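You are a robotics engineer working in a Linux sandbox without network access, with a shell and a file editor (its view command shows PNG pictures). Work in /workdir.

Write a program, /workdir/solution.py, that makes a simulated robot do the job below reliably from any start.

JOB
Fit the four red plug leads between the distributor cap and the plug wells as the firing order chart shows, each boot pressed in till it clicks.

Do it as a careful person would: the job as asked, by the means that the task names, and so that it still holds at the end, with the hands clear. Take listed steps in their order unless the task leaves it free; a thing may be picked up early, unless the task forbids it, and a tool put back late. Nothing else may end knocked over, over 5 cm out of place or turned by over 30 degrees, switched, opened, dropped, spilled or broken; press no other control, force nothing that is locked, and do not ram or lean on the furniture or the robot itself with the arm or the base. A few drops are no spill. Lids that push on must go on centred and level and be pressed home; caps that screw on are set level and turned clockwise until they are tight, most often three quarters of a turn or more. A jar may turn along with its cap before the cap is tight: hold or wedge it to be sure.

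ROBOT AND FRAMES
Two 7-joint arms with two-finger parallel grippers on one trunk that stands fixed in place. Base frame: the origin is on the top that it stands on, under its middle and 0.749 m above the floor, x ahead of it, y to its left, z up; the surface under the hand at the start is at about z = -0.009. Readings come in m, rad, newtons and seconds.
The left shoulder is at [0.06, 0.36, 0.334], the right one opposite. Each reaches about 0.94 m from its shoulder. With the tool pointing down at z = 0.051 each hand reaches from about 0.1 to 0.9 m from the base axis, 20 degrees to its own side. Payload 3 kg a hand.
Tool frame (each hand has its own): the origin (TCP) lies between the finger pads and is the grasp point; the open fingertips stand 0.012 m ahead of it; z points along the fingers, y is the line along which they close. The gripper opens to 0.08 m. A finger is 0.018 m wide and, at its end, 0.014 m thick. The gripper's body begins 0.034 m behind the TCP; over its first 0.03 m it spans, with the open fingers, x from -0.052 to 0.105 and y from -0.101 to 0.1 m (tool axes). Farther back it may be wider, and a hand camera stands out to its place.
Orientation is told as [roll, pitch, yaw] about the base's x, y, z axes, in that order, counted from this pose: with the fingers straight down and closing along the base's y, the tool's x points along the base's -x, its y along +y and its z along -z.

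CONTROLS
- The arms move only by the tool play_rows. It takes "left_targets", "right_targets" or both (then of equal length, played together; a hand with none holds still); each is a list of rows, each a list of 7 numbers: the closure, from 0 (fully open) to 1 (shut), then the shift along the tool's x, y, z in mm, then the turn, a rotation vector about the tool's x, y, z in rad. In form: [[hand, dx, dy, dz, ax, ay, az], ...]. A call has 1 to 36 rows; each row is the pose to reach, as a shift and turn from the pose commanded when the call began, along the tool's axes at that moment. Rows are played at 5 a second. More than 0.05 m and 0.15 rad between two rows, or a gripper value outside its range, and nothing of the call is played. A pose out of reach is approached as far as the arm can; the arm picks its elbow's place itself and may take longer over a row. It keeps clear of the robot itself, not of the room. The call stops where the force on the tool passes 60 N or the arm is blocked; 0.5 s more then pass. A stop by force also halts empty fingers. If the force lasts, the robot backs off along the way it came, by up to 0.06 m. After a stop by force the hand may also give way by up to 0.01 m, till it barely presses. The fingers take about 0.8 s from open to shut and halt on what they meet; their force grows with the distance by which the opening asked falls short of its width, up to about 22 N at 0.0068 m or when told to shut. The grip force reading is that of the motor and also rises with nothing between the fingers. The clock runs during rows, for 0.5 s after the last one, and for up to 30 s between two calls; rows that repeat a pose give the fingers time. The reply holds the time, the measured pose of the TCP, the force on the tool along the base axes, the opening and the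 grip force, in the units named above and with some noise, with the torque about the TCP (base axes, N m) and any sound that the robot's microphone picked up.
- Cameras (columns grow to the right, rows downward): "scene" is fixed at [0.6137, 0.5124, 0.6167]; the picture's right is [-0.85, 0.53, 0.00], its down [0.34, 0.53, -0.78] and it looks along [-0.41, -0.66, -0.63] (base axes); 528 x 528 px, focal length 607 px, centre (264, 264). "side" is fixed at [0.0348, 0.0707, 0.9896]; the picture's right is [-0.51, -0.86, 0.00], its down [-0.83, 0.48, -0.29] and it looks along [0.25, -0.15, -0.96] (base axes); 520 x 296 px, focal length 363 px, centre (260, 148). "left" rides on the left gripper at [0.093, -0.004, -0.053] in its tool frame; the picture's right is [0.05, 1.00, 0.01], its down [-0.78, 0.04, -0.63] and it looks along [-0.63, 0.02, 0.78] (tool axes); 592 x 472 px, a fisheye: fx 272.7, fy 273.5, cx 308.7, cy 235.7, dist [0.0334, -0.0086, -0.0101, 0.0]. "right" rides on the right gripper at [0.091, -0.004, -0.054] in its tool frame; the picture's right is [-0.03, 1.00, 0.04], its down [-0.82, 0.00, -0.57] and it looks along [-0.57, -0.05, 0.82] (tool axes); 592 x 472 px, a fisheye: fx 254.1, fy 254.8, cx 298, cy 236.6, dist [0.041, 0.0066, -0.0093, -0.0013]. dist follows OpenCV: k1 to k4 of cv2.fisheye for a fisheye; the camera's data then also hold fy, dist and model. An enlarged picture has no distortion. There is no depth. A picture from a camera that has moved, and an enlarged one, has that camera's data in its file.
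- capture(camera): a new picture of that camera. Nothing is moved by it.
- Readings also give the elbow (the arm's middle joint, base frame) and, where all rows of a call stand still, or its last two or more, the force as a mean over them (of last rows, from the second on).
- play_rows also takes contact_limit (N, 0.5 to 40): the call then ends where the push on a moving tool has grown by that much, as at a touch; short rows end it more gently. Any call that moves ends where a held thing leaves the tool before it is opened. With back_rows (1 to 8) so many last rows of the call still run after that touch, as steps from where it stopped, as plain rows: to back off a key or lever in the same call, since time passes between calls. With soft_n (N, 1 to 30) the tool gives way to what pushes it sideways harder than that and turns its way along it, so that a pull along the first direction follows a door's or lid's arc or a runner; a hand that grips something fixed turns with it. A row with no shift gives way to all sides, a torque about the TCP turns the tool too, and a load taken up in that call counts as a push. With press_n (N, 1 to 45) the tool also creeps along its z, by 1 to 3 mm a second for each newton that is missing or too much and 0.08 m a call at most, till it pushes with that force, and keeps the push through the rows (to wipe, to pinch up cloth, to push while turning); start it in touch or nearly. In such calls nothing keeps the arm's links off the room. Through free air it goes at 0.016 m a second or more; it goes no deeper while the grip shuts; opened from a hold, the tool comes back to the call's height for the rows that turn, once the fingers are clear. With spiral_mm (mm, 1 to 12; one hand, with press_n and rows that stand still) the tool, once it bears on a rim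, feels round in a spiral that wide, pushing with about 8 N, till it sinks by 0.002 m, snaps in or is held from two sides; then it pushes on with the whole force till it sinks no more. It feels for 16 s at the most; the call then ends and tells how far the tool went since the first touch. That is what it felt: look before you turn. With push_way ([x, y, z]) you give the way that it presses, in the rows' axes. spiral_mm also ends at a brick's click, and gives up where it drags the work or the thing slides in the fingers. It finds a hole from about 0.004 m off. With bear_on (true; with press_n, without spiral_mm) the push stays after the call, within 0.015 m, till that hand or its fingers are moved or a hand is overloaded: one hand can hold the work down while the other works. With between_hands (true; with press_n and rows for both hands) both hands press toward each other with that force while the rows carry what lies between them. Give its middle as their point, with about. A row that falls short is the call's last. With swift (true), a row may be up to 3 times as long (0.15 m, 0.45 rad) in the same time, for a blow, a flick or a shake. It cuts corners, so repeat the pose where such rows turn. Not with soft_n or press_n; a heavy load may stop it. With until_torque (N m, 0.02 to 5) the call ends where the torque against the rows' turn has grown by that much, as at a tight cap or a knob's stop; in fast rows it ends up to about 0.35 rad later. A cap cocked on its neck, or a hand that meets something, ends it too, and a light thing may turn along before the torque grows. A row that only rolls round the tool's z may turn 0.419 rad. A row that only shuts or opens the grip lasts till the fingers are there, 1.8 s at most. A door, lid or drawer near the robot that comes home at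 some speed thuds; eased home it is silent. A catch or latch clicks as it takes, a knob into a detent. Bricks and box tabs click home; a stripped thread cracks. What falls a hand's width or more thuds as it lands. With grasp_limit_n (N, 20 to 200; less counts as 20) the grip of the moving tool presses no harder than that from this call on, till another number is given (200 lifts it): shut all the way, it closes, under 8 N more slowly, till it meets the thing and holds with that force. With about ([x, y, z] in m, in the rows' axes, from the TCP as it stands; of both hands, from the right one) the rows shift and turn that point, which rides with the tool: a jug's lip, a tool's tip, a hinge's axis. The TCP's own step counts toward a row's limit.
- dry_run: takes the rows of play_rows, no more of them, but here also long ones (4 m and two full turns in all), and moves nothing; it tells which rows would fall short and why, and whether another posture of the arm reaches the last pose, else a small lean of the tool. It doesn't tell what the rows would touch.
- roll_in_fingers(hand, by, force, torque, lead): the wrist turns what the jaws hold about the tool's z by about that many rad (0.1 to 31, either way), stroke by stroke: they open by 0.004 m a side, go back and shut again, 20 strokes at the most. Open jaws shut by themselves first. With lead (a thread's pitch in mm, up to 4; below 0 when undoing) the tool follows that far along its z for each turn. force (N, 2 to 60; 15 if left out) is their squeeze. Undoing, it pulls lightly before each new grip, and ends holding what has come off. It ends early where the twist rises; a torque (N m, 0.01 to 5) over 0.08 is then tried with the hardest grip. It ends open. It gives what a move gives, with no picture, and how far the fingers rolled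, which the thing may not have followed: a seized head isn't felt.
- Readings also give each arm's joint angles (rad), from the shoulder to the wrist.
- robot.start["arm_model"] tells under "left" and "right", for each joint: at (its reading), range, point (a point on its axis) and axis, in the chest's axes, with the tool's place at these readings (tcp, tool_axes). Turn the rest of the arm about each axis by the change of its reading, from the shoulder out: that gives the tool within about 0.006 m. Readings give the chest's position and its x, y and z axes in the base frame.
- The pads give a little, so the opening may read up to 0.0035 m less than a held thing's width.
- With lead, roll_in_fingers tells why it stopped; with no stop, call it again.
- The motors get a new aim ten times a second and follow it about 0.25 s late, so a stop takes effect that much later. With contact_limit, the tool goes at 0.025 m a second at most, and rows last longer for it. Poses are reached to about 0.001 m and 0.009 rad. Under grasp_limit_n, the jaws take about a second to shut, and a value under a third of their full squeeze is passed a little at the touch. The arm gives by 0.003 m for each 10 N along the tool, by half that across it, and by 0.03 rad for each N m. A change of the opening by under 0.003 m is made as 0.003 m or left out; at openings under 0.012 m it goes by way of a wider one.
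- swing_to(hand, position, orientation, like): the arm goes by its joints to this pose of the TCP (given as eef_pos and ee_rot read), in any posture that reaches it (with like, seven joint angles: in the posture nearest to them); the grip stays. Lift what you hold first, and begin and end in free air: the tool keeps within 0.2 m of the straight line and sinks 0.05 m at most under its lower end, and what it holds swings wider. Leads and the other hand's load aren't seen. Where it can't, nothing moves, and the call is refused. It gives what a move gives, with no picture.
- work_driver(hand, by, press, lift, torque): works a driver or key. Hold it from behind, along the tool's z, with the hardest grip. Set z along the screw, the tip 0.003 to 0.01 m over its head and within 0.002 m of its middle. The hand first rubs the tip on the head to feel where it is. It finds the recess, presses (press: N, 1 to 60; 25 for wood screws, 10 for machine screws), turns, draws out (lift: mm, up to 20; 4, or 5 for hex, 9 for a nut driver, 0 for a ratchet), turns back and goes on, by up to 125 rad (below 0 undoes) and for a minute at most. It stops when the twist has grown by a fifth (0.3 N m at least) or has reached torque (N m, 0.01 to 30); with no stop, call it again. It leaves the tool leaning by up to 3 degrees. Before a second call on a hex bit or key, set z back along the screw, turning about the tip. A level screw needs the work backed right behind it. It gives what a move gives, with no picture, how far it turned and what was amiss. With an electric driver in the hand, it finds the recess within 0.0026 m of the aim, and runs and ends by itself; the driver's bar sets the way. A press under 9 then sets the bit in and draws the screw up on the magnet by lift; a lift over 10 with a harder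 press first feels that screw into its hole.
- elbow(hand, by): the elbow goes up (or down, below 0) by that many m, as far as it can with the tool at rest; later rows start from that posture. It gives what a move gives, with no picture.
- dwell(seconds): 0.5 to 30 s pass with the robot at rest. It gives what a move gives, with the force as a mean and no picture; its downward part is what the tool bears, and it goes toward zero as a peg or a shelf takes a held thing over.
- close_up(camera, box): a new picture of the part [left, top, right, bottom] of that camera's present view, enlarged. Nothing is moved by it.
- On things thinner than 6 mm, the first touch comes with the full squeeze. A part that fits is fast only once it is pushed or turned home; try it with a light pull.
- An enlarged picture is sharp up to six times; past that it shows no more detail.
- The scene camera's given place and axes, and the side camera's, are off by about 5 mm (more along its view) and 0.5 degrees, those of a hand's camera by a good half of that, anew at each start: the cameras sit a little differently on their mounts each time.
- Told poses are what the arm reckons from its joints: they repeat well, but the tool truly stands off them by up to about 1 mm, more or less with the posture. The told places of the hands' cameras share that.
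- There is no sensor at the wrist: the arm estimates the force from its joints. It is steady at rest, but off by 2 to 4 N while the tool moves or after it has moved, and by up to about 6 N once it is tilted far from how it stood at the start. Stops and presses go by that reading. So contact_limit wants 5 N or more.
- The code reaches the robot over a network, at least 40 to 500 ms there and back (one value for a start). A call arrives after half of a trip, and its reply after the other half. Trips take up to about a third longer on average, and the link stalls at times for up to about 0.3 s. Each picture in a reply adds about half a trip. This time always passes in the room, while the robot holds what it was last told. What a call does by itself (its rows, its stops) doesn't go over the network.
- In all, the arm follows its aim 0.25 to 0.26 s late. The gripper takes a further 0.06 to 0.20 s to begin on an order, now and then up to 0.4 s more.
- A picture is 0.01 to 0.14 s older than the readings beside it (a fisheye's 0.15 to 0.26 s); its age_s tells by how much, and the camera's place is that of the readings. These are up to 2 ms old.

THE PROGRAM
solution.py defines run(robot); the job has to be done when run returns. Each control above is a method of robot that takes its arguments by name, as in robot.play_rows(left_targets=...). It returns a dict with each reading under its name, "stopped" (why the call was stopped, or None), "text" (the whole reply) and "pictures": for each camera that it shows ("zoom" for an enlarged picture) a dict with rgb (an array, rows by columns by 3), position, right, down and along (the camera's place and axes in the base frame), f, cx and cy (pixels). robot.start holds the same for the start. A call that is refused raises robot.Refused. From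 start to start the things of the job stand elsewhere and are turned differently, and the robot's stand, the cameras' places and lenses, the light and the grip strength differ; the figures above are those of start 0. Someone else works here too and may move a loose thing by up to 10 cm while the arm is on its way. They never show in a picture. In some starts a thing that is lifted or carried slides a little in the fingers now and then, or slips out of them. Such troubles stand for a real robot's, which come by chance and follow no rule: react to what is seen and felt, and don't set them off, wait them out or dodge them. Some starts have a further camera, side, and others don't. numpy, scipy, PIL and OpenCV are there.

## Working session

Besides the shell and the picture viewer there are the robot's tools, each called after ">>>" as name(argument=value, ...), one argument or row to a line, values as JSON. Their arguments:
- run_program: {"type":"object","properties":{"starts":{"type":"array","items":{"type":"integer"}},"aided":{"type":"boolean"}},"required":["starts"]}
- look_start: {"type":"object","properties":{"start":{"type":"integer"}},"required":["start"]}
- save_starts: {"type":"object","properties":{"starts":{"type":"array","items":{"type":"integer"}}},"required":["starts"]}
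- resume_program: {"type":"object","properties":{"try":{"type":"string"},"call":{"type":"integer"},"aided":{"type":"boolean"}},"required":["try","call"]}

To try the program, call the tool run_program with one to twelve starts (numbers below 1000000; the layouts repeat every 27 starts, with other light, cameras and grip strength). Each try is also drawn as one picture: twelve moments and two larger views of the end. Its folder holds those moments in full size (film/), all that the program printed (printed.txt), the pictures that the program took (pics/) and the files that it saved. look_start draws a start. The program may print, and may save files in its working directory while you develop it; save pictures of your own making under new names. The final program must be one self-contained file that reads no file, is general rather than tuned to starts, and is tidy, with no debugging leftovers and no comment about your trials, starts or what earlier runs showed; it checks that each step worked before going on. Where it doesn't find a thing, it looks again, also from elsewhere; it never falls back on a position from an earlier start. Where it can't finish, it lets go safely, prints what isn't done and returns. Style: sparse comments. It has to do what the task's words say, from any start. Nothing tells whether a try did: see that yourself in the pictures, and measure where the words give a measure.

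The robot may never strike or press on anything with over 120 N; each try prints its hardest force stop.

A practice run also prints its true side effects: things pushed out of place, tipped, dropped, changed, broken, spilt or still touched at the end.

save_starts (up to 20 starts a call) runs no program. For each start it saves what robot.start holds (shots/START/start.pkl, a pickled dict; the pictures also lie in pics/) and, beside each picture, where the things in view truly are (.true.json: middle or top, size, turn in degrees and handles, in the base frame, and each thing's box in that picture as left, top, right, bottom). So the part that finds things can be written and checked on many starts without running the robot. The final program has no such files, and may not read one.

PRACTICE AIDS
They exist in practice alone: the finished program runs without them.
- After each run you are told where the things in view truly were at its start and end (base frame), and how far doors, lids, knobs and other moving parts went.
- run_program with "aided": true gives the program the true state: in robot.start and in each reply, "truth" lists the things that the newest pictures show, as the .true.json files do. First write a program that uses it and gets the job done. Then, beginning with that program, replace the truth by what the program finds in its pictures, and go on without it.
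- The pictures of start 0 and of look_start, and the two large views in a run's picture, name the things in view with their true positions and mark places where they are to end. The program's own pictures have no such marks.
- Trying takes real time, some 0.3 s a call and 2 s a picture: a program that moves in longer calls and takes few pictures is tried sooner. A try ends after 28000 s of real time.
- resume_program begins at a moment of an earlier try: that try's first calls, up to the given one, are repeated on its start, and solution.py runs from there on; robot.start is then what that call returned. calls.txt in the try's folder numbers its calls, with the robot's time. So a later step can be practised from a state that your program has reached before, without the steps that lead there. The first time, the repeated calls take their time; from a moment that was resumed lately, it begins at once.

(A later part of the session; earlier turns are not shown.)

```bash
cd /workdir && ls runs && ls runs/010_start0 && wc -l dev/parts/* dev/dbg.py && cat runs/010_start0/dbg.txt | cut -c1-260 | head -120
```

```text
003_start0
004_start0
005_start0
006_start0
007_start0
007_start1
007_start10
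007_start13
007_start15
007_start16
007_start2
007_start21
007_start22
007_start23
007_start26
007_start9
008_start0
008_start16
009_start0
009_start1
009_start10
009_start13
009_start15
009_start16
009_start2
009_start21
009_start22
009_start26
009_start3
009_start9
010_start0
010_start21
010_start9
calls.txt
dbg.txt
fail067.bin
fail108.bin
film
film.png
held062.bin
held064.bin
held103.bin
held105.bin
held145.bin
held147.bin
pics
pre053.bin
pre094.bin
pre136.bin
printed.txt
rec00.bin
rec01.bin
rec02.bin
rec03.bin
scan00.bin
scan01.bin
scan02.bin
solution.py
  159 dev/parts/00_geo.py
   60 dev/parts/10_stand.py
   68 dev/parts/15_holes.py
   72 dev/parts/17_chart.py
  322 dev/parts/20_see.py
   91 dev/parts/40_arm.py
   41 dev/parts/45_room.py
  202 dev/parts/50_rig.py
  136 dev/parts/60_survey.py
  229 dev/parts/70_plan.py
  159 dev/parts/80_act.py
   49 dev/dbg.py
 1588 total
#1 capture left 
#2 capture right 
#3 play_rows left 2.8 [0.5357, 0.0223, 0.3796] F [0.4, -0.4, -0.8] w 0.0799 q [ 0.52  0.08  0.1   1.85 -0.01  1.22  0.62] 
#4 play_rows left 5.3 [0.4203, 0.2095, 0.3707] F [-0.7, -0.7, -0.5] w 0.0799 q [ 0.33 -0.04 -0.05  2.01  0.2   1.89  0.28] 
#5 capture left 
#6 capture right 
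#7 play_rows left 8.5 [0.2996, 0.2111, 0.3697] F [1.4, 0.5, -0.3] w 0.0799 q [ 0.38 -0.7   0.07  2.58  0.17  1.54  0.39] 
#8 capture left 
#9 capture right 
#10 swing_to right 12.1 [0.3302, -0.5802, 0.4397] F [-0.1, -0.4, 0.2] w 0.0799 q [-0.33 -0.7  -0.27  2.41 -0.17  1.42 -0.51] dq 0.00
#11 swing_to left 15.4 [0.4599, -0.156, 0.2686] F [0.8, 1.3, 0.3] w 0.0799 q [0.7  0.65 0.18 1.27 0.18 1.6  0.62] dq 0.01
#12 close_up left [182, 54, 435, 306]
#13 swing_to left 18.4 [0.4305, -0.0771, 0.181] F [0.1, 0.2, 1.7] w 0.0799 q [ 0.68  0.41  0.25  1.89 -0.25  1.14 -0.26] dq 0.01
#14 close_up left [234, 106, 382, 254]
#15 swing_to left 22.8 [0.4088, -0.1861, 0.178] F [0.1, 1.7, 0.7] w 0.0799 q [0.76 0.46 0.22 1.89 0.22 0.74 1.68] dq 0.01
#16 close_up left [188, 60, 429, 301]
#17 swing_to left 25.6 [0.3333, -0.1342, 0.2592] F [1.1, 1.3, 0.3] w 0.0799 q [ 0.8   0.1   0.29  2.16 -0.2   0.82  1.01] dq 0.02
#18 close_up left [180, 53, 437, 310]
#19 swing_to left 29.1 [0.519, 0.2692, 0.3798] F [-1.2, 2.0, 0.2] w 0.0799 q [ 0.26 -0.3  -0.    2.29 -0.2   1.12  0.26] dq 0.01
#20 swing_to left 32.0 [0.3308, 0.5796, 0.4396] F [0.6, 0.3, -0.1] w 0.0799 q [-0.3  -0.7  -0.29  2.41 -0.19  1.42 -0.5 ] dq 0.00
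#21 swing_to right 34.4 [0.4664, -0.1473, 0.2752] F [0.4, -3.0, 2.4] w 0.0799 q [ 0.13 -0.01  0.25  2.2   0.26  1.29  0.42] dq 0.02
#22 close_up right [179, 67, 414, 302]
#23 swing_to right 37.6 [0.439, -0.0774, 0.1883] F [0.1, -1.7, 1.9] w 0.0799 q [ 0.24 -0.02  0.38  2.56  0.41  0.51  1.52] dq 0.18
#24 close_up right [228, 116, 365, 254]
#25 swing_to right 42.0 [0.4054, -0.1784, 0.1847] F [-1.0, 1.7, 2.0] w 0.0799 q [ 0.34 -0.13  0.16  2.61 -0.02  0.85 -0.45] dq 0.01
#26 close_up right [185, 72, 410, 297]
#27 swing_to right 45.2 [0.3354, -0.1267, 0.2671] F [-0.6, 0.7, 3.0] w 0.0799 q [-0.15 -0.93  0.97  2.81  0.79  0.93  0.3 ] dq 0.01
#28 close_up right [178, 65, 417, 305]
[[0.1 0.1 0.  0.1 0.1 0.3 0.2 0.3]
 [nan nan nan nan 0.3 0.1 0.1 0.1]
 [0.2 0.1 0.1 0.2 nan nan nan nan]
 [0.1 0.1 0.1 0.2 0.2 0.1 0.3 0.1]
 [0.1 0.1 0.  0.1 0.4 0.2 0.1 0.2]
 [nan nan nan nan 0.2 0.1 0.2 0.1]
 [0.1 0.1 0.1 0.1 nan nan nan nan]
 [0.1 0.1 0.  0.1 0.1 0.1 0.3 0.2]] [ 0.001   0.0013 -0.0035  0.0038  0.0003  0.0039  0.003   0.0014 -0.0028  0.0015  0.001   0.0022] 0.6197043417949637
#29 swing_to right 48.9 [0.3444, -0.0804, 0.3596] F [-1.9, -0.6, 0.0] w 0.0799 q [ 0.32 -0.79  0.59  2.78 -0.07  0.64  1.  ] dq 0.01
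#30 close_up right [152, 15, 442, 305]
[0.98 0.96 0.99 0.94] [0.63 0.76 0.72 0.82]
[918.1378 220.1682 267.1899 251.8872]
[0.99 0.96 0.93 0.96] [0.74 0.71 0.81 0.6 ]
#31 swing_to right 51.8 [0.2892, -0.2321, 0.4014] F [1.9, -1.0, 0.2] w 0.0799 q [ 0.35 -0.93  0.07  2.64  0.12  1.5   0.36] dq 0.01
#32 close_up right [152, 14, 442, 304]
#33 capture right 
#34 swing_to right 55.3 [0.4114, -0.2481, 0.385] F [-1.2, -0.4, 2.2] w 0.0799 q [ 0.27 -0.31 -0.05  2.22  0.15  1.65  0.19] dq 0.00
#35 close_up right [152, 14, 442, 304]
#36 capture right 
#37 swing_to right 59.0 [0.5405, -0.2573, 0.3364] F [2.4, -3.2, 0.4] w 0.0799 q [ 0.14  0.37 -0.02  1.57  0.2   2.02  0.12] dq 0.00
#38 close_up right [152, 14, 442, 304]
#39 capture right 
#40 swing_to left 63.0 [0.253, 0.0749, 0.3977] F [2.1, 0.8, 1.3] w 0.0799 q [ 0.5  -0.73  0.34  2.52  0.33  1.35  0.6 ] dq 0.01
#41 close_up left [164, 8, 454, 298]
#42 capture left 
#43 swing_to left 66.5 [0.3787, 0.0806, 0.3959] F [-0.1, -0.3, -0.3] w 0.0799 q [ 0.4  -0.22  0.17  2.12  0.32  1.59  0.43] dq 0.01
#44 close_up left [163, 8, 453, 298]
#45 capture left 
#46 swing_to left 69.8 [0.4854, 0.078, 0.381] F [-1.1, -0.4, -0.8] w 0.0799 q [0.33 0.27 0.11 1.6  0.34 1.92 0.4 ] dq 0.02
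#47 close_up left [163, 7, 453, 297]
#48 capture left 
links [[1.0, 1.0, 0.01, 1.0], [1.0, 0.2, 1.0, 1.0], [0.15, 1.0, 1.0, 1.0], [1.0, 1.0, 1.0, 0.02]] 0.3936912636895775
SCAN 0 [('l', 0.73), ('l', 0.73), ('s', 0.73), ('s', 0.72), ('s', 0.69), ('s', 0.69), ('l', 0.68), ('l', 0.58)] [(None, None, 0.393, 0), (None, None, 0.391, 3), (None, None, 0.395, 0), (None, None, 0.395, 0)]
  plan left short [0.2574 0.1197 0.0007] grasps 21 seats [4, 4, 4, 4, 4, 4, 4, 4]
    ends [3, 2, 7, 1, 5, 2, 0, 0, 2, 2, 0, 0, 3, 3, 0, 0, 3, 0, 2, 1, 0, 0, 6, 2, 0, 0, 4, 3, 0, 0] pairs 205
  plan right short [0.2574 0.1197 0.0007] grasps 21 seats [4, 4, 4, 4, 4, 4, 4, 4]
    ends [0, 1, 0, 2, 0, 1, 0, 3, 0, 0, 0, 3, 0, 0, 0, 2, 0, 0, 0, 1, 0, 2, 0, 0, 0, 2, 0, 0, 0, 1] pairs 83
  plan left short [0.412  0.2026 0.0003] grasps 21 seats [4, 4, 4, 4, 4, 4, 4]
    ends [3, 2, 0, 1, 4, 3, 0, 0, 3, 1, 3, 0, 4, 1, 4, 0, 3, 1, 0, 0] pairs 386
  plan right short [0.412  0.2026 0.0003] grasps 21 seats [4, 4, 4, 4, 4, 4, 4]
    ends [0, 1, 0, 3, 0, 0, 0, 3, 0, 2, 0, 4, 0, 2, 0, 1, 0, 0, 0, 3] pairs 97
  plan left short [0.2269 0.2278 0.0002] grasps 25 seats [4, 4, 4, 4, 4, 4, 4, 4, 4]
    ends [7, 1, 3, 0, 5, 1, 0, 1, 3, 1, 0, 0, 2, 0, 4, 4, 3, 0, 1, 6, 0, 5, 2, 0, 0, 6, 3, 3, 0] pairs 357
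  plan right short [0.2269 0.2278 0.0002] grasps 25 seats [4, 4, 4, 4, 4, 4, 4, 4, 4]
    ends [0, 1, 0, 2, 0, 0, 0, 2, 0, 0, 0, 1, 0, 0, 0, 3, 0, 3, 0, 2, 0, 3, 2, 0, 1, 0, 0, 0, 2, 0, 1, 0, 4] pairs 105
PLAN 5 short [-0.2316  0.3071  0.0081] [0.0898 0.9947 0.0502] l c2.6 g0.3 sl50 ro0 sk0 az-15
#49 swing_to right 88.7 [0.3292, -0.5802, 0.4393] F [1.3, -0.9, 2.4] w 0.0799 q [-0.36 -0.7  -0.24  2.42 -0.16  1.41 -0.52] dq 0.01
#50 play_rows left 90.7 [0.485, 0.0779, 0.3811] F [-0.9, -0.9, -0.2] w 0.0288 q [0.33 0.26 0.11 1.6  0.34 1.92 0.4 ] 
#51 swing_to left 92.8 [0.2902, 0.0335, 0.3866] F [1.4, -0.4, -0.8] w 0.0288 q [0.35 0.05 0.56 1.88 0.1  2.02 0.48] dq 0.03
#52 swing_to left 96.0 [0.2244, 0.1986, 0.0656] F [0.0, 1.7, -0.4] w 0.0288 q [-0.61  1.33  1.37  2.7  -1.35  1.95  0.44] dq 0.08
#53 close_up left [216, 212, 386, 382]
PRE 0.83771497 [-0.0008  0.      0.    ] [ 0.0088 -0.0002 -0.016 ]
#54 play_rows left 98.7 [0.2229, 0.1995, 0.0269] F [0.4, 2.0, 0.3] w 0.0288 q [-0.56  1.35  1.24  2.67 -1.44  1.91  0.45] 
#55 play_rows left 101.1 [0.224, 0.1992, 0.0064] F [0.0, 1.7, 2.4] w 0.0288 q [-0.52  1.35  1.18  2.65 -1.49  1.88  0.45]  stopped in row 7 (left hand): the force on the tool changed by as much as was asked; the commanded pose now lies on the row's line, as fa
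#56 play_rows left 102.6 [0.224, 0.1992, 0.0064] F [0.1, 1.5, 2.1] w 0.0139 q [-0.52  1.35  1.18  2.65 -1.49  1.88  0.45] 
WIDTH 0.0139 0.01564894671941675
#57 play_rows left 104.7 [0.2242, 0.1999, 0.0661] F [-0.4, 0.4, -0.1] w 0.0139 q [-0.6   1.31  1.36  2.7  -1.34  1.94  0.43] 
#58 swing_to left 106.5 [0.2734, 0.1478, 0.1237] F [-2.0, 1.4, -1.3] w 0.0139 q [-0.82  1.35  1.62  2.74 -1.41  1.8   0.58] dq 0.07
#59 swing_to left 107.9 [0.322, 0.0971, 0.1545] F [-0.4, 1.4, -0.6] w 0.0139 q [-0.92  1.37  1.69  2.76 -1.62  1.58  0.8 ] dq 0.06
#60 swing_to left 109.5 [0.3714, 0.0463, 0.1613] F [0.5, 2.1, -0.1] w 0.0139 q [-0.91  1.36  1.59  2.73 -2.    1.36  1.17] dq 0.05
#61 swing_to left 111.3 [0.4205, -0.0039, 0.1421] F [0.2, 2.5, 0.3] w 0.0142 q [-0.76  1.36  1.4   2.63 -2.52  1.3   1.69] dq 0.03
#62 close_up left [204, 189, 402, 388]
HELD 0.5041796 tip [0.0174 0.     0.0236] [0.0024 0.     0.0318] way [0.766  0.     0.6428] [0.3381 0.0359 0.9404]
#63 play_rows left 114.8 [0.4362, -0.0119, 0.108] F [0.5, 2.0, 1.0] w 0.0142 q [-0.65  1.41  1.44  2.37 -1.89  1.28  1.46] 
#64 close_up left [211, 205, 392, 385]
HELD 0.5594355 tip [0.0024 0.     0.0318] [0.0046 0.0006 0.0309] way [0.3381 0.0359 0.9404] [0.3795 0.056  0.9235]
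#65 play_rows left 117.0 [0.4383, -0.0117, 0.102] F [-0.6, 1.2, 1.1] w 0.0142 q [-0.66  1.41  1.42  2.38 -1.97  1.25  1.54] 
#66 play_rows left 126.5 [0.4287, -0.0072, 0.0824] F [-0.3, 1.8, 2.9] w 0.0142 q [-0.66  1.39  1.36  2.4  -2.01  1.21  1.58]  the left tool went since the first touch: [-0.0069, 0.0045, -0.0112] stopped in row 11 (left hand): it sank and bears again, or is hel
PRESS  [0.0111 0.0023 0.0004] [-0.0091  0.0048 -0.0047]
#67 play_rows left 128.3 [0.428, -0.0072, 0.078] F [-1.2, 1.5, 2.1] w 0.0139 q [-0.66  1.39  1.35  2.4  -2.04  1.2   1.59]  stops so far: 1, the hardest at 62 N stopped in row 5 (left hand): the force on the tool passed its limit at 62 N (the readings are from
PRESS2  [-0.0098  0.0048 -0.0091]
#68 close_up left [210, 238, 382, 410]
TROUBLE the boot did not click
#69 play_rows left 130.9 [0.429, -0.0071, 0.0781] F [-0.1, 1.1, 1.1] w 0.023 q [-0.65  1.38  1.35  2.4  -2.03  1.2   1.58]  stops so far: 1, the hardest at 62 N
#70 play_rows left 132.9 [0.4143, -0.0004, 0.1146] F [1.1, 1.1, -0.2] w 0.023 q [-0.71  1.36  1.44  2.47 -1.96  1.24  1.58]  stops so far: 1, the hardest at 62 N
#71 swing_to left 135.6 [0.3066, 0.0656, 0.0668] F [-0.8, 0.8, -0.4] w 0.0226 q [-0.2   0.64  1.18  2.54 -1.37  1.19  1.4 ] dq 0.05 stops so far: 1, the hardest at 62 N
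#72 swing_to left 137.7 [0.2799, 0.0953, 0.1658] F [-0.7, 1.3, 0.2] w 0.0226 q [ 0.2   0.03  1.04  2.62 -0.84  1.24  1.26] dq 0.05 stops so far: 1, the hardest at 62 N
#73 swing_to left 140.3 [0.2502, 0.0745, 0.3941] F [1.1, 1.0, -0.1] w 0.0226 q [ 0.62 -0.72  0.25  2.54  0.27  1.31  0.66] dq 0.01 stops so far: 1, the hardest at 62 N
#74 close_up left [164, 8, 454, 298]
#75 capture left 
#76 swing_to left 143.6 [0.3775, 0.0785, 0.3692] F [-0.2, -0.8, 0.7] w 0.0226 q [ 0.45 -0.21  0.13  2.18  0.32  1.51  0.43] dq 0.01 stops so far: 1, the hardest at 62 N
#77 close_up left [163, 8, 453, 298]
#78 capture left 
#79 swing_to left 147.1 [0.4935, 0.0592, 0.338] F [-0.7, -0.4, 0.3] w 0.0226 q [0.38 0.4  0.09 1.53 0.34 1.93 0.42] dq 0.03 stops so far: 1, the hardest at 62 N
#80 close_up left [164, 9, 454, 299]
#81 capture left 
#82 swing_to right 150.4 [0.2812, -0.2671, 0.4061] F [0.6, -2.5, -0.2] w 0.0799 q [ 0.08 -1.05  0.13  2.69  0.25  1.56  0.1 ] dq 0.01 stops so far: 1, the hardest at 62 N
#83 close_up right [153, 13, 443, 303]
#84 capture right 
#85 swing_to right 154.1 [0.4156, -0.2706, 0.3778] F [-1.1, -2.9, 1.0] w 0.0799 q [ 0.06 -0.3   0.06  2.24  0.21  1.66  0.07] dq 0.01 stops so far: 1, the hardest at 62 N
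#86 close_up right [153, 15, 443, 305]
#87 capture right 
```

```bash
cd /workdir && cat dev/parts/80_act* dev/dbg.py
```

```text
# ---------------------------------------------------------------- handling a boot

def pick_up(rig, plan):
    hand, grasp, boot = plan.hand, plan.grasp, plan.boot
    on_boot = norm(grasp.held.middle) < 0.02
    rig.park(other_hand(hand))
    rig.grip(hand, grasp.opening)
    rig.follow(hand, rig.route(hand, plan.path[:1]))
    goal, rise = grasp.pose, grasp.above.p - grasp.pose.p
    if on_boot:
        view = rig.zoom(hand, boot.middle, 0.06)
        seen = fit_boot([view], boot, [0.003, 0.003, 0], [0.06, 0.06, 0])
        dbg("PRE", seen.score, seen.middle - boot.middle, seen.way - boot.way)
        keep("pre%03d" % len(rig.robot.calls), (view, boot, seen))
        if seen.score < 0.35 or norm(seen.middle - boot.middle) > 0.008 or norm(seen.way - boot.way) > 0.25:
            raise Trouble("the boot is no longer where it was")
        goal = goal.shifted(seen.middle - boot.middle)
    if rig.slide(hand, goal.shifted(0.35 * rise), step=0.012):
        raise Trouble("the hand met something on its way down")
    rig.slide(hand, goal, step=0.004, contact_limit=8)
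    if norm(rig.pose(hand).p - goal.p) > 0.005:
        raise Trouble("the hand did not get down to the lead")
    width = rig.grip(hand, 0)
    thickness = 2 * (boot.kind.radius if on_boot else CABLE_RADIUS)
    dbg("WIDTH", width, thickness)
    if not thickness - 0.005 < width < thickness + 0.005:
        raise Trouble("the fingers did not close on the lead")
    if rig.slide(hand, grasp.above, step=0.012):
        raise Trouble("the lead was lost while lifting it")
    rig.follow(hand, plan.path[1:])


def look_in_hand(rig, hand, held):
    """Where the boot really sits in the fingers."""
    pose = rig.pose(hand)
    view = rig.zoom(hand, pose.world(held.at(0.8 * held.kind.plug)), 0.045)
    features(view)
    view.pose = pose.inverse().then(view.pose)
    seen = fit_boot([view], held, [0.003, 0.001, 0.003], 0.12, (0.003, 0.002, 0.001, 0.0006, 0.0004, 0.0004), 1000)
    dbg("HELD", seen.score, "tip", held.tip, seen.tip, "way", held.way, seen.way)
    keep("held%03d" % len(rig.robot.calls), (view, held, seen, pose))
    if seen.score < 0.35:
        raise Trouble("the boot is not seen in the fingers")
    return seen


def insert(rig, plan, hole):
    hand, kind, mouth = plan.hand, plan.boot.kind, rig.stand.holes[hole]
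    heading = heading_of(plan.goal)
    held = look_in_hand(rig, hand, plan.grasp.held)
    seat = seat_pose(held, mouth, heading)
    rig.slide(hand, seat.shifted((kind.plug + 0.025) * UP), seat.shifted((kind.plug + 0.008) * UP), step=0.01)
    held = look_in_hand(rig, hand, held)
    seat = seat_pose(held, mouth, heading)
    rig.slide(hand, seat.shifted((kind.plug + 0.003) * UP), step=0.004)
    rig.sounds = ""
    rig.play(hand, [rig.pose(hand)] * 11, press_n=25, spiral_mm=5, push_way=(seat.R.T @ -UP).tolist())
    dbg("PRESS", rig.sounds, seat.R.T @ (rig.pose(hand).p - seat.p), rig.pose(hand).p - seat.p)
    if not rig.sounds:
        rig.play(hand, [rig.pose(hand)] * 8, press_n=44, push_way=(seat.R.T @ -UP).tolist())
        dbg("PRESS2", rig.sounds, rig.pose(hand).p - seat.p)
    if not rig.sounds:
        keep("fail%03d" % len(rig.robot.calls), rig.zoom(hand, mouth, 0.045))
        raise Trouble("the boot did not click")
    return Boot(kind, mouth - kind.plug * UP, -UP, 1.0, hole)


def withdraw(rig, hand, away=np.zeros(3)):
    """Let go and move the hand out into free air, if possible toward `away`."""
    rig.grip(hand, rig.width(hand) + 0.009)
    pose = rig.pose(hand)
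    for way in (-pose.R[:, 2], unit(UP - pose.R[:, 2]), UP):
        if rig.can_slide(hand, pose.shifted(0.04 * way)):
            rig.slide(hand, pose.shifted(0.04 * way), step=0.01)
            break


def lay_down(rig, plan):
    rig.slide(plan.hand, plan.goal.shifted(0.015 * UP), step=0.012)
    rig.slide(plan.hand, plan.goal, step=0.005, contact_limit=6)


def arch(first, second, length):
    """Spheres that roughly cover the cable between two boots."""
    t = np.linspace(0, 1, 30)[:, None]
    for lever in np.arange(0.02, 0.4, 0.01):
        line = ((1 - t) ** 2 * (1 + 2 * t) * first.root + t ** 2 * (3 - 2 * t) * second.root
                - 3 * lever * t * (1 - t) * ((1 - t) * first.way + t * second.way))
        if norm(np.diff(line, axis=0)).sum() > length:
            break
    return np.hstack([line, CABLE_RADIUS + 0.08 * t * (1 - t)])


# ---------------------------------------------------------------- the job

def next_steps(bench, wiring, seated):
    """The (lead, boot, hole) that could be done next, those of leads that lie free first."""
    filled = {boot.hole for boot in seated}
    for _, tower, well in wiring:
        if tower not in filled:
            return [(lead, lead.short, tower) for lead in sorted(bench.leads, key=bench.burden) if not lead.short.seated]
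        if well not in filled:
            return [(lead, lead.long, well) for lead in bench.leads if lead.short.hole == tower and not lead.long.seated]
    return []


def choose(rig, bench, steps):
    """The lead to take, the plan for it and its hole; no hole if it has to be laid elsewhere first."""
    for _, group in itertools.groupby(steps, key=lambda step: bench.burden(step[0]) > 0):
        group, found = list(group), []
        for lead, boot, hole in group:
            rig.hard, rig.soft = bench.obstacles(lead)
            found += [(lead, plan, hole) for plan in (plan_fitting(rig, h, boot, hole) for h in HANDS) if plan]
        for lead, boot, hole in group if not found else ():
            rig.hard, rig.soft = bench.obstacles(lead)
            places = resting_places(rig, lead, boot, hole)
            found += [(lead, plan, None) for plan in (plan_shifting(rig, h, lead, boot, places) for h in HANDS) if plan]
        rig.hard, rig.soft = bench.obstacles()
        if found:
            return min(found, key=lambda item: item[1].cost)
    raise Trouble("no way to take the next boot")


def work(rig, wiring, seated):
    for turn_number in range(12):
        views = scan(rig)
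        bench = study(views, rig.stand, seated)
        rig.hard, rig.soft = bench.obstacles()
        keep("scan%02d" % turn_number, dict(views=views, stand=rig.stand, seated=seated, boots=bench.boots, cloud=bench.cloud, leads=bench.leads, call=len(rig.robot.calls)))
        dbg("SCAN", turn_number, [(b.kind.name[0], round(float(b.score), 2)) for b in bench.boots], [(l.short.hole, l.long.hole, round(float(l.length), 3), int(bench.burden(l))) for l in bench.leads])
        if len(seated) == 8:
            return
        lead, plan, hole = choose(rig, bench, next_steps(bench, wiring, seated))
        dbg("PLAN", hole, plan.boot.kind.name, rig.stand.pose.local(plan.boot.middle), plan.boot.way, describe(plan, rig.stand))
        try:
            pick_up(rig, plan)
            rig.hard, rig.soft = bench.obstacles(lead)
            if hole is None:
                lay_down(rig, plan)
            else:
                seated.append(insert(rig, plan, hole))
                mate = lead.long if plan.boot is lead.short else lead.short
                rig.hard = np.vstack([rig.hard, seated[-1].balls()])
                rig.soft = np.vstack([rig.soft, arch(seated[-1], mate, lead.length)])
        except Trouble as trouble:
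            dbg("TROUBLE", trouble)
            print(trouble)
        withdraw(rig, plan.hand)


def run(robot):
    rig = Rig(robot)
    locate_stand(rig)
    wiring = read_wiring(rig, measure_stand(rig))
    seated = []
    work(rig, wiring, seated)
    print("seated", len(seated))


# ================= DEV ONLY
import pickle as _pk, time as _time, traceback as _tb, zlib as _zl
np.set_printoptions(precision=4, suppress=True, linewidth=200)
_LOG = []
def dbg(*a):
    _LOG.append(" ".join(str(x) for x in a))
class _Rec:
    def __init__(s, r):
        s._r = r; s.start = r.start; s.Refused = r.Refused; s.calls = []
    def __getattr__(s, name):
        def f(**kw):
            try: out = getattr(s._r, name)(**kw)
            except s._r.Refused as e:
                s.calls.append((name, kw, str(e))); dbg("#%d" % len(s.calls), name, "REFUSED", e); raise
            s.calls.append((name, kw, out))
            h = kw.get("hand") or ("left" if "left_targets" in kw else "right")
            if "time_s" in out and name in ("play_rows", "swing_to"):
                ex = [x for x in out["text"].split("\n") if not x.startswith(("left_", "right_", "chest", "time_s", "left joints", "right joints"))]
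                e = ""
                if "like" in kw: e = "dq %.2f" % np.abs(np.array(kw["like"]) - out[h + "_joint angles"]).max()
                dbg("#%d" % len(s.calls), name, h, out["time_s"], out[h + "_eef_pos"], "F", out[h + "_ft_force"], "w", out[h + "_width"], "q", np.round(out[h + "_joint angles"], 2), e, *ex)
            else: dbg("#%d" % len(s.calls), name, kw.get("camera", ""), kw.get("box", ""))
            return out
        return f
_run = run
def run(robot):
    r = _Rec(robot); t = _time.process_time()
    try: _run(r)
    except Exception:
        dbg(_tb.format_exc()); print("CRASH", _tb.format_exc()[-300:])
    dbg("cpu", _time.process_time() - t)
    open("dbg.txt", "w").write("\n".join(_LOG) + "\n")
    for i in range(0, len(r.calls), 40):
        open("rec%02d.bin" % (i // 40), "wb").write(_zl.compress(_pk.dumps((r.start if i == 0 else None, r.calls[i:i + 40])), 1))
def _plain(o):
    if isinstance(o, dict): return {k: _plain(v) for k, v in o.items()}
    if isinstance(o, (list, tuple)): return [_plain(v) for v in o]
    if type(o).__name__ in ("View", "Pose", "Stand", "Boot", "Lead", "Kind"):
        d = {k: _plain(v) for k, v in vars(o).items() if k not in ("maps", "ridges", "soft")}
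        if "rgb" in d: d["rgb"] = np.clip(d["rgb"] + .5, 0, 255).astype(np.uint8)
        return dict(d, _cls=type(o).__name__)
    return o
def keep(name, o):
    open(name + ".bin", "wb").write(_zl.compress(_pk.dumps(_plain(o)), 1))
def describe(p,S):
    g=p.grasp; y=g.pose.R[:,1]; h=S.pose.R.T@heading_of(p.goal)
    return '%s c%.1f g%.1f sl%d ro%d sk%d az%d'%(p.hand[0],p.cost,g.cost,round(np.degrees(np.arccos(g.held.way[2]))),round(np.degrees(np.arcsin(y[2]))),round(np.degrees(np.arcsin(y@p.boot.way))),round(np.degrees(np.arctan2(h[1],h[0]))))
```

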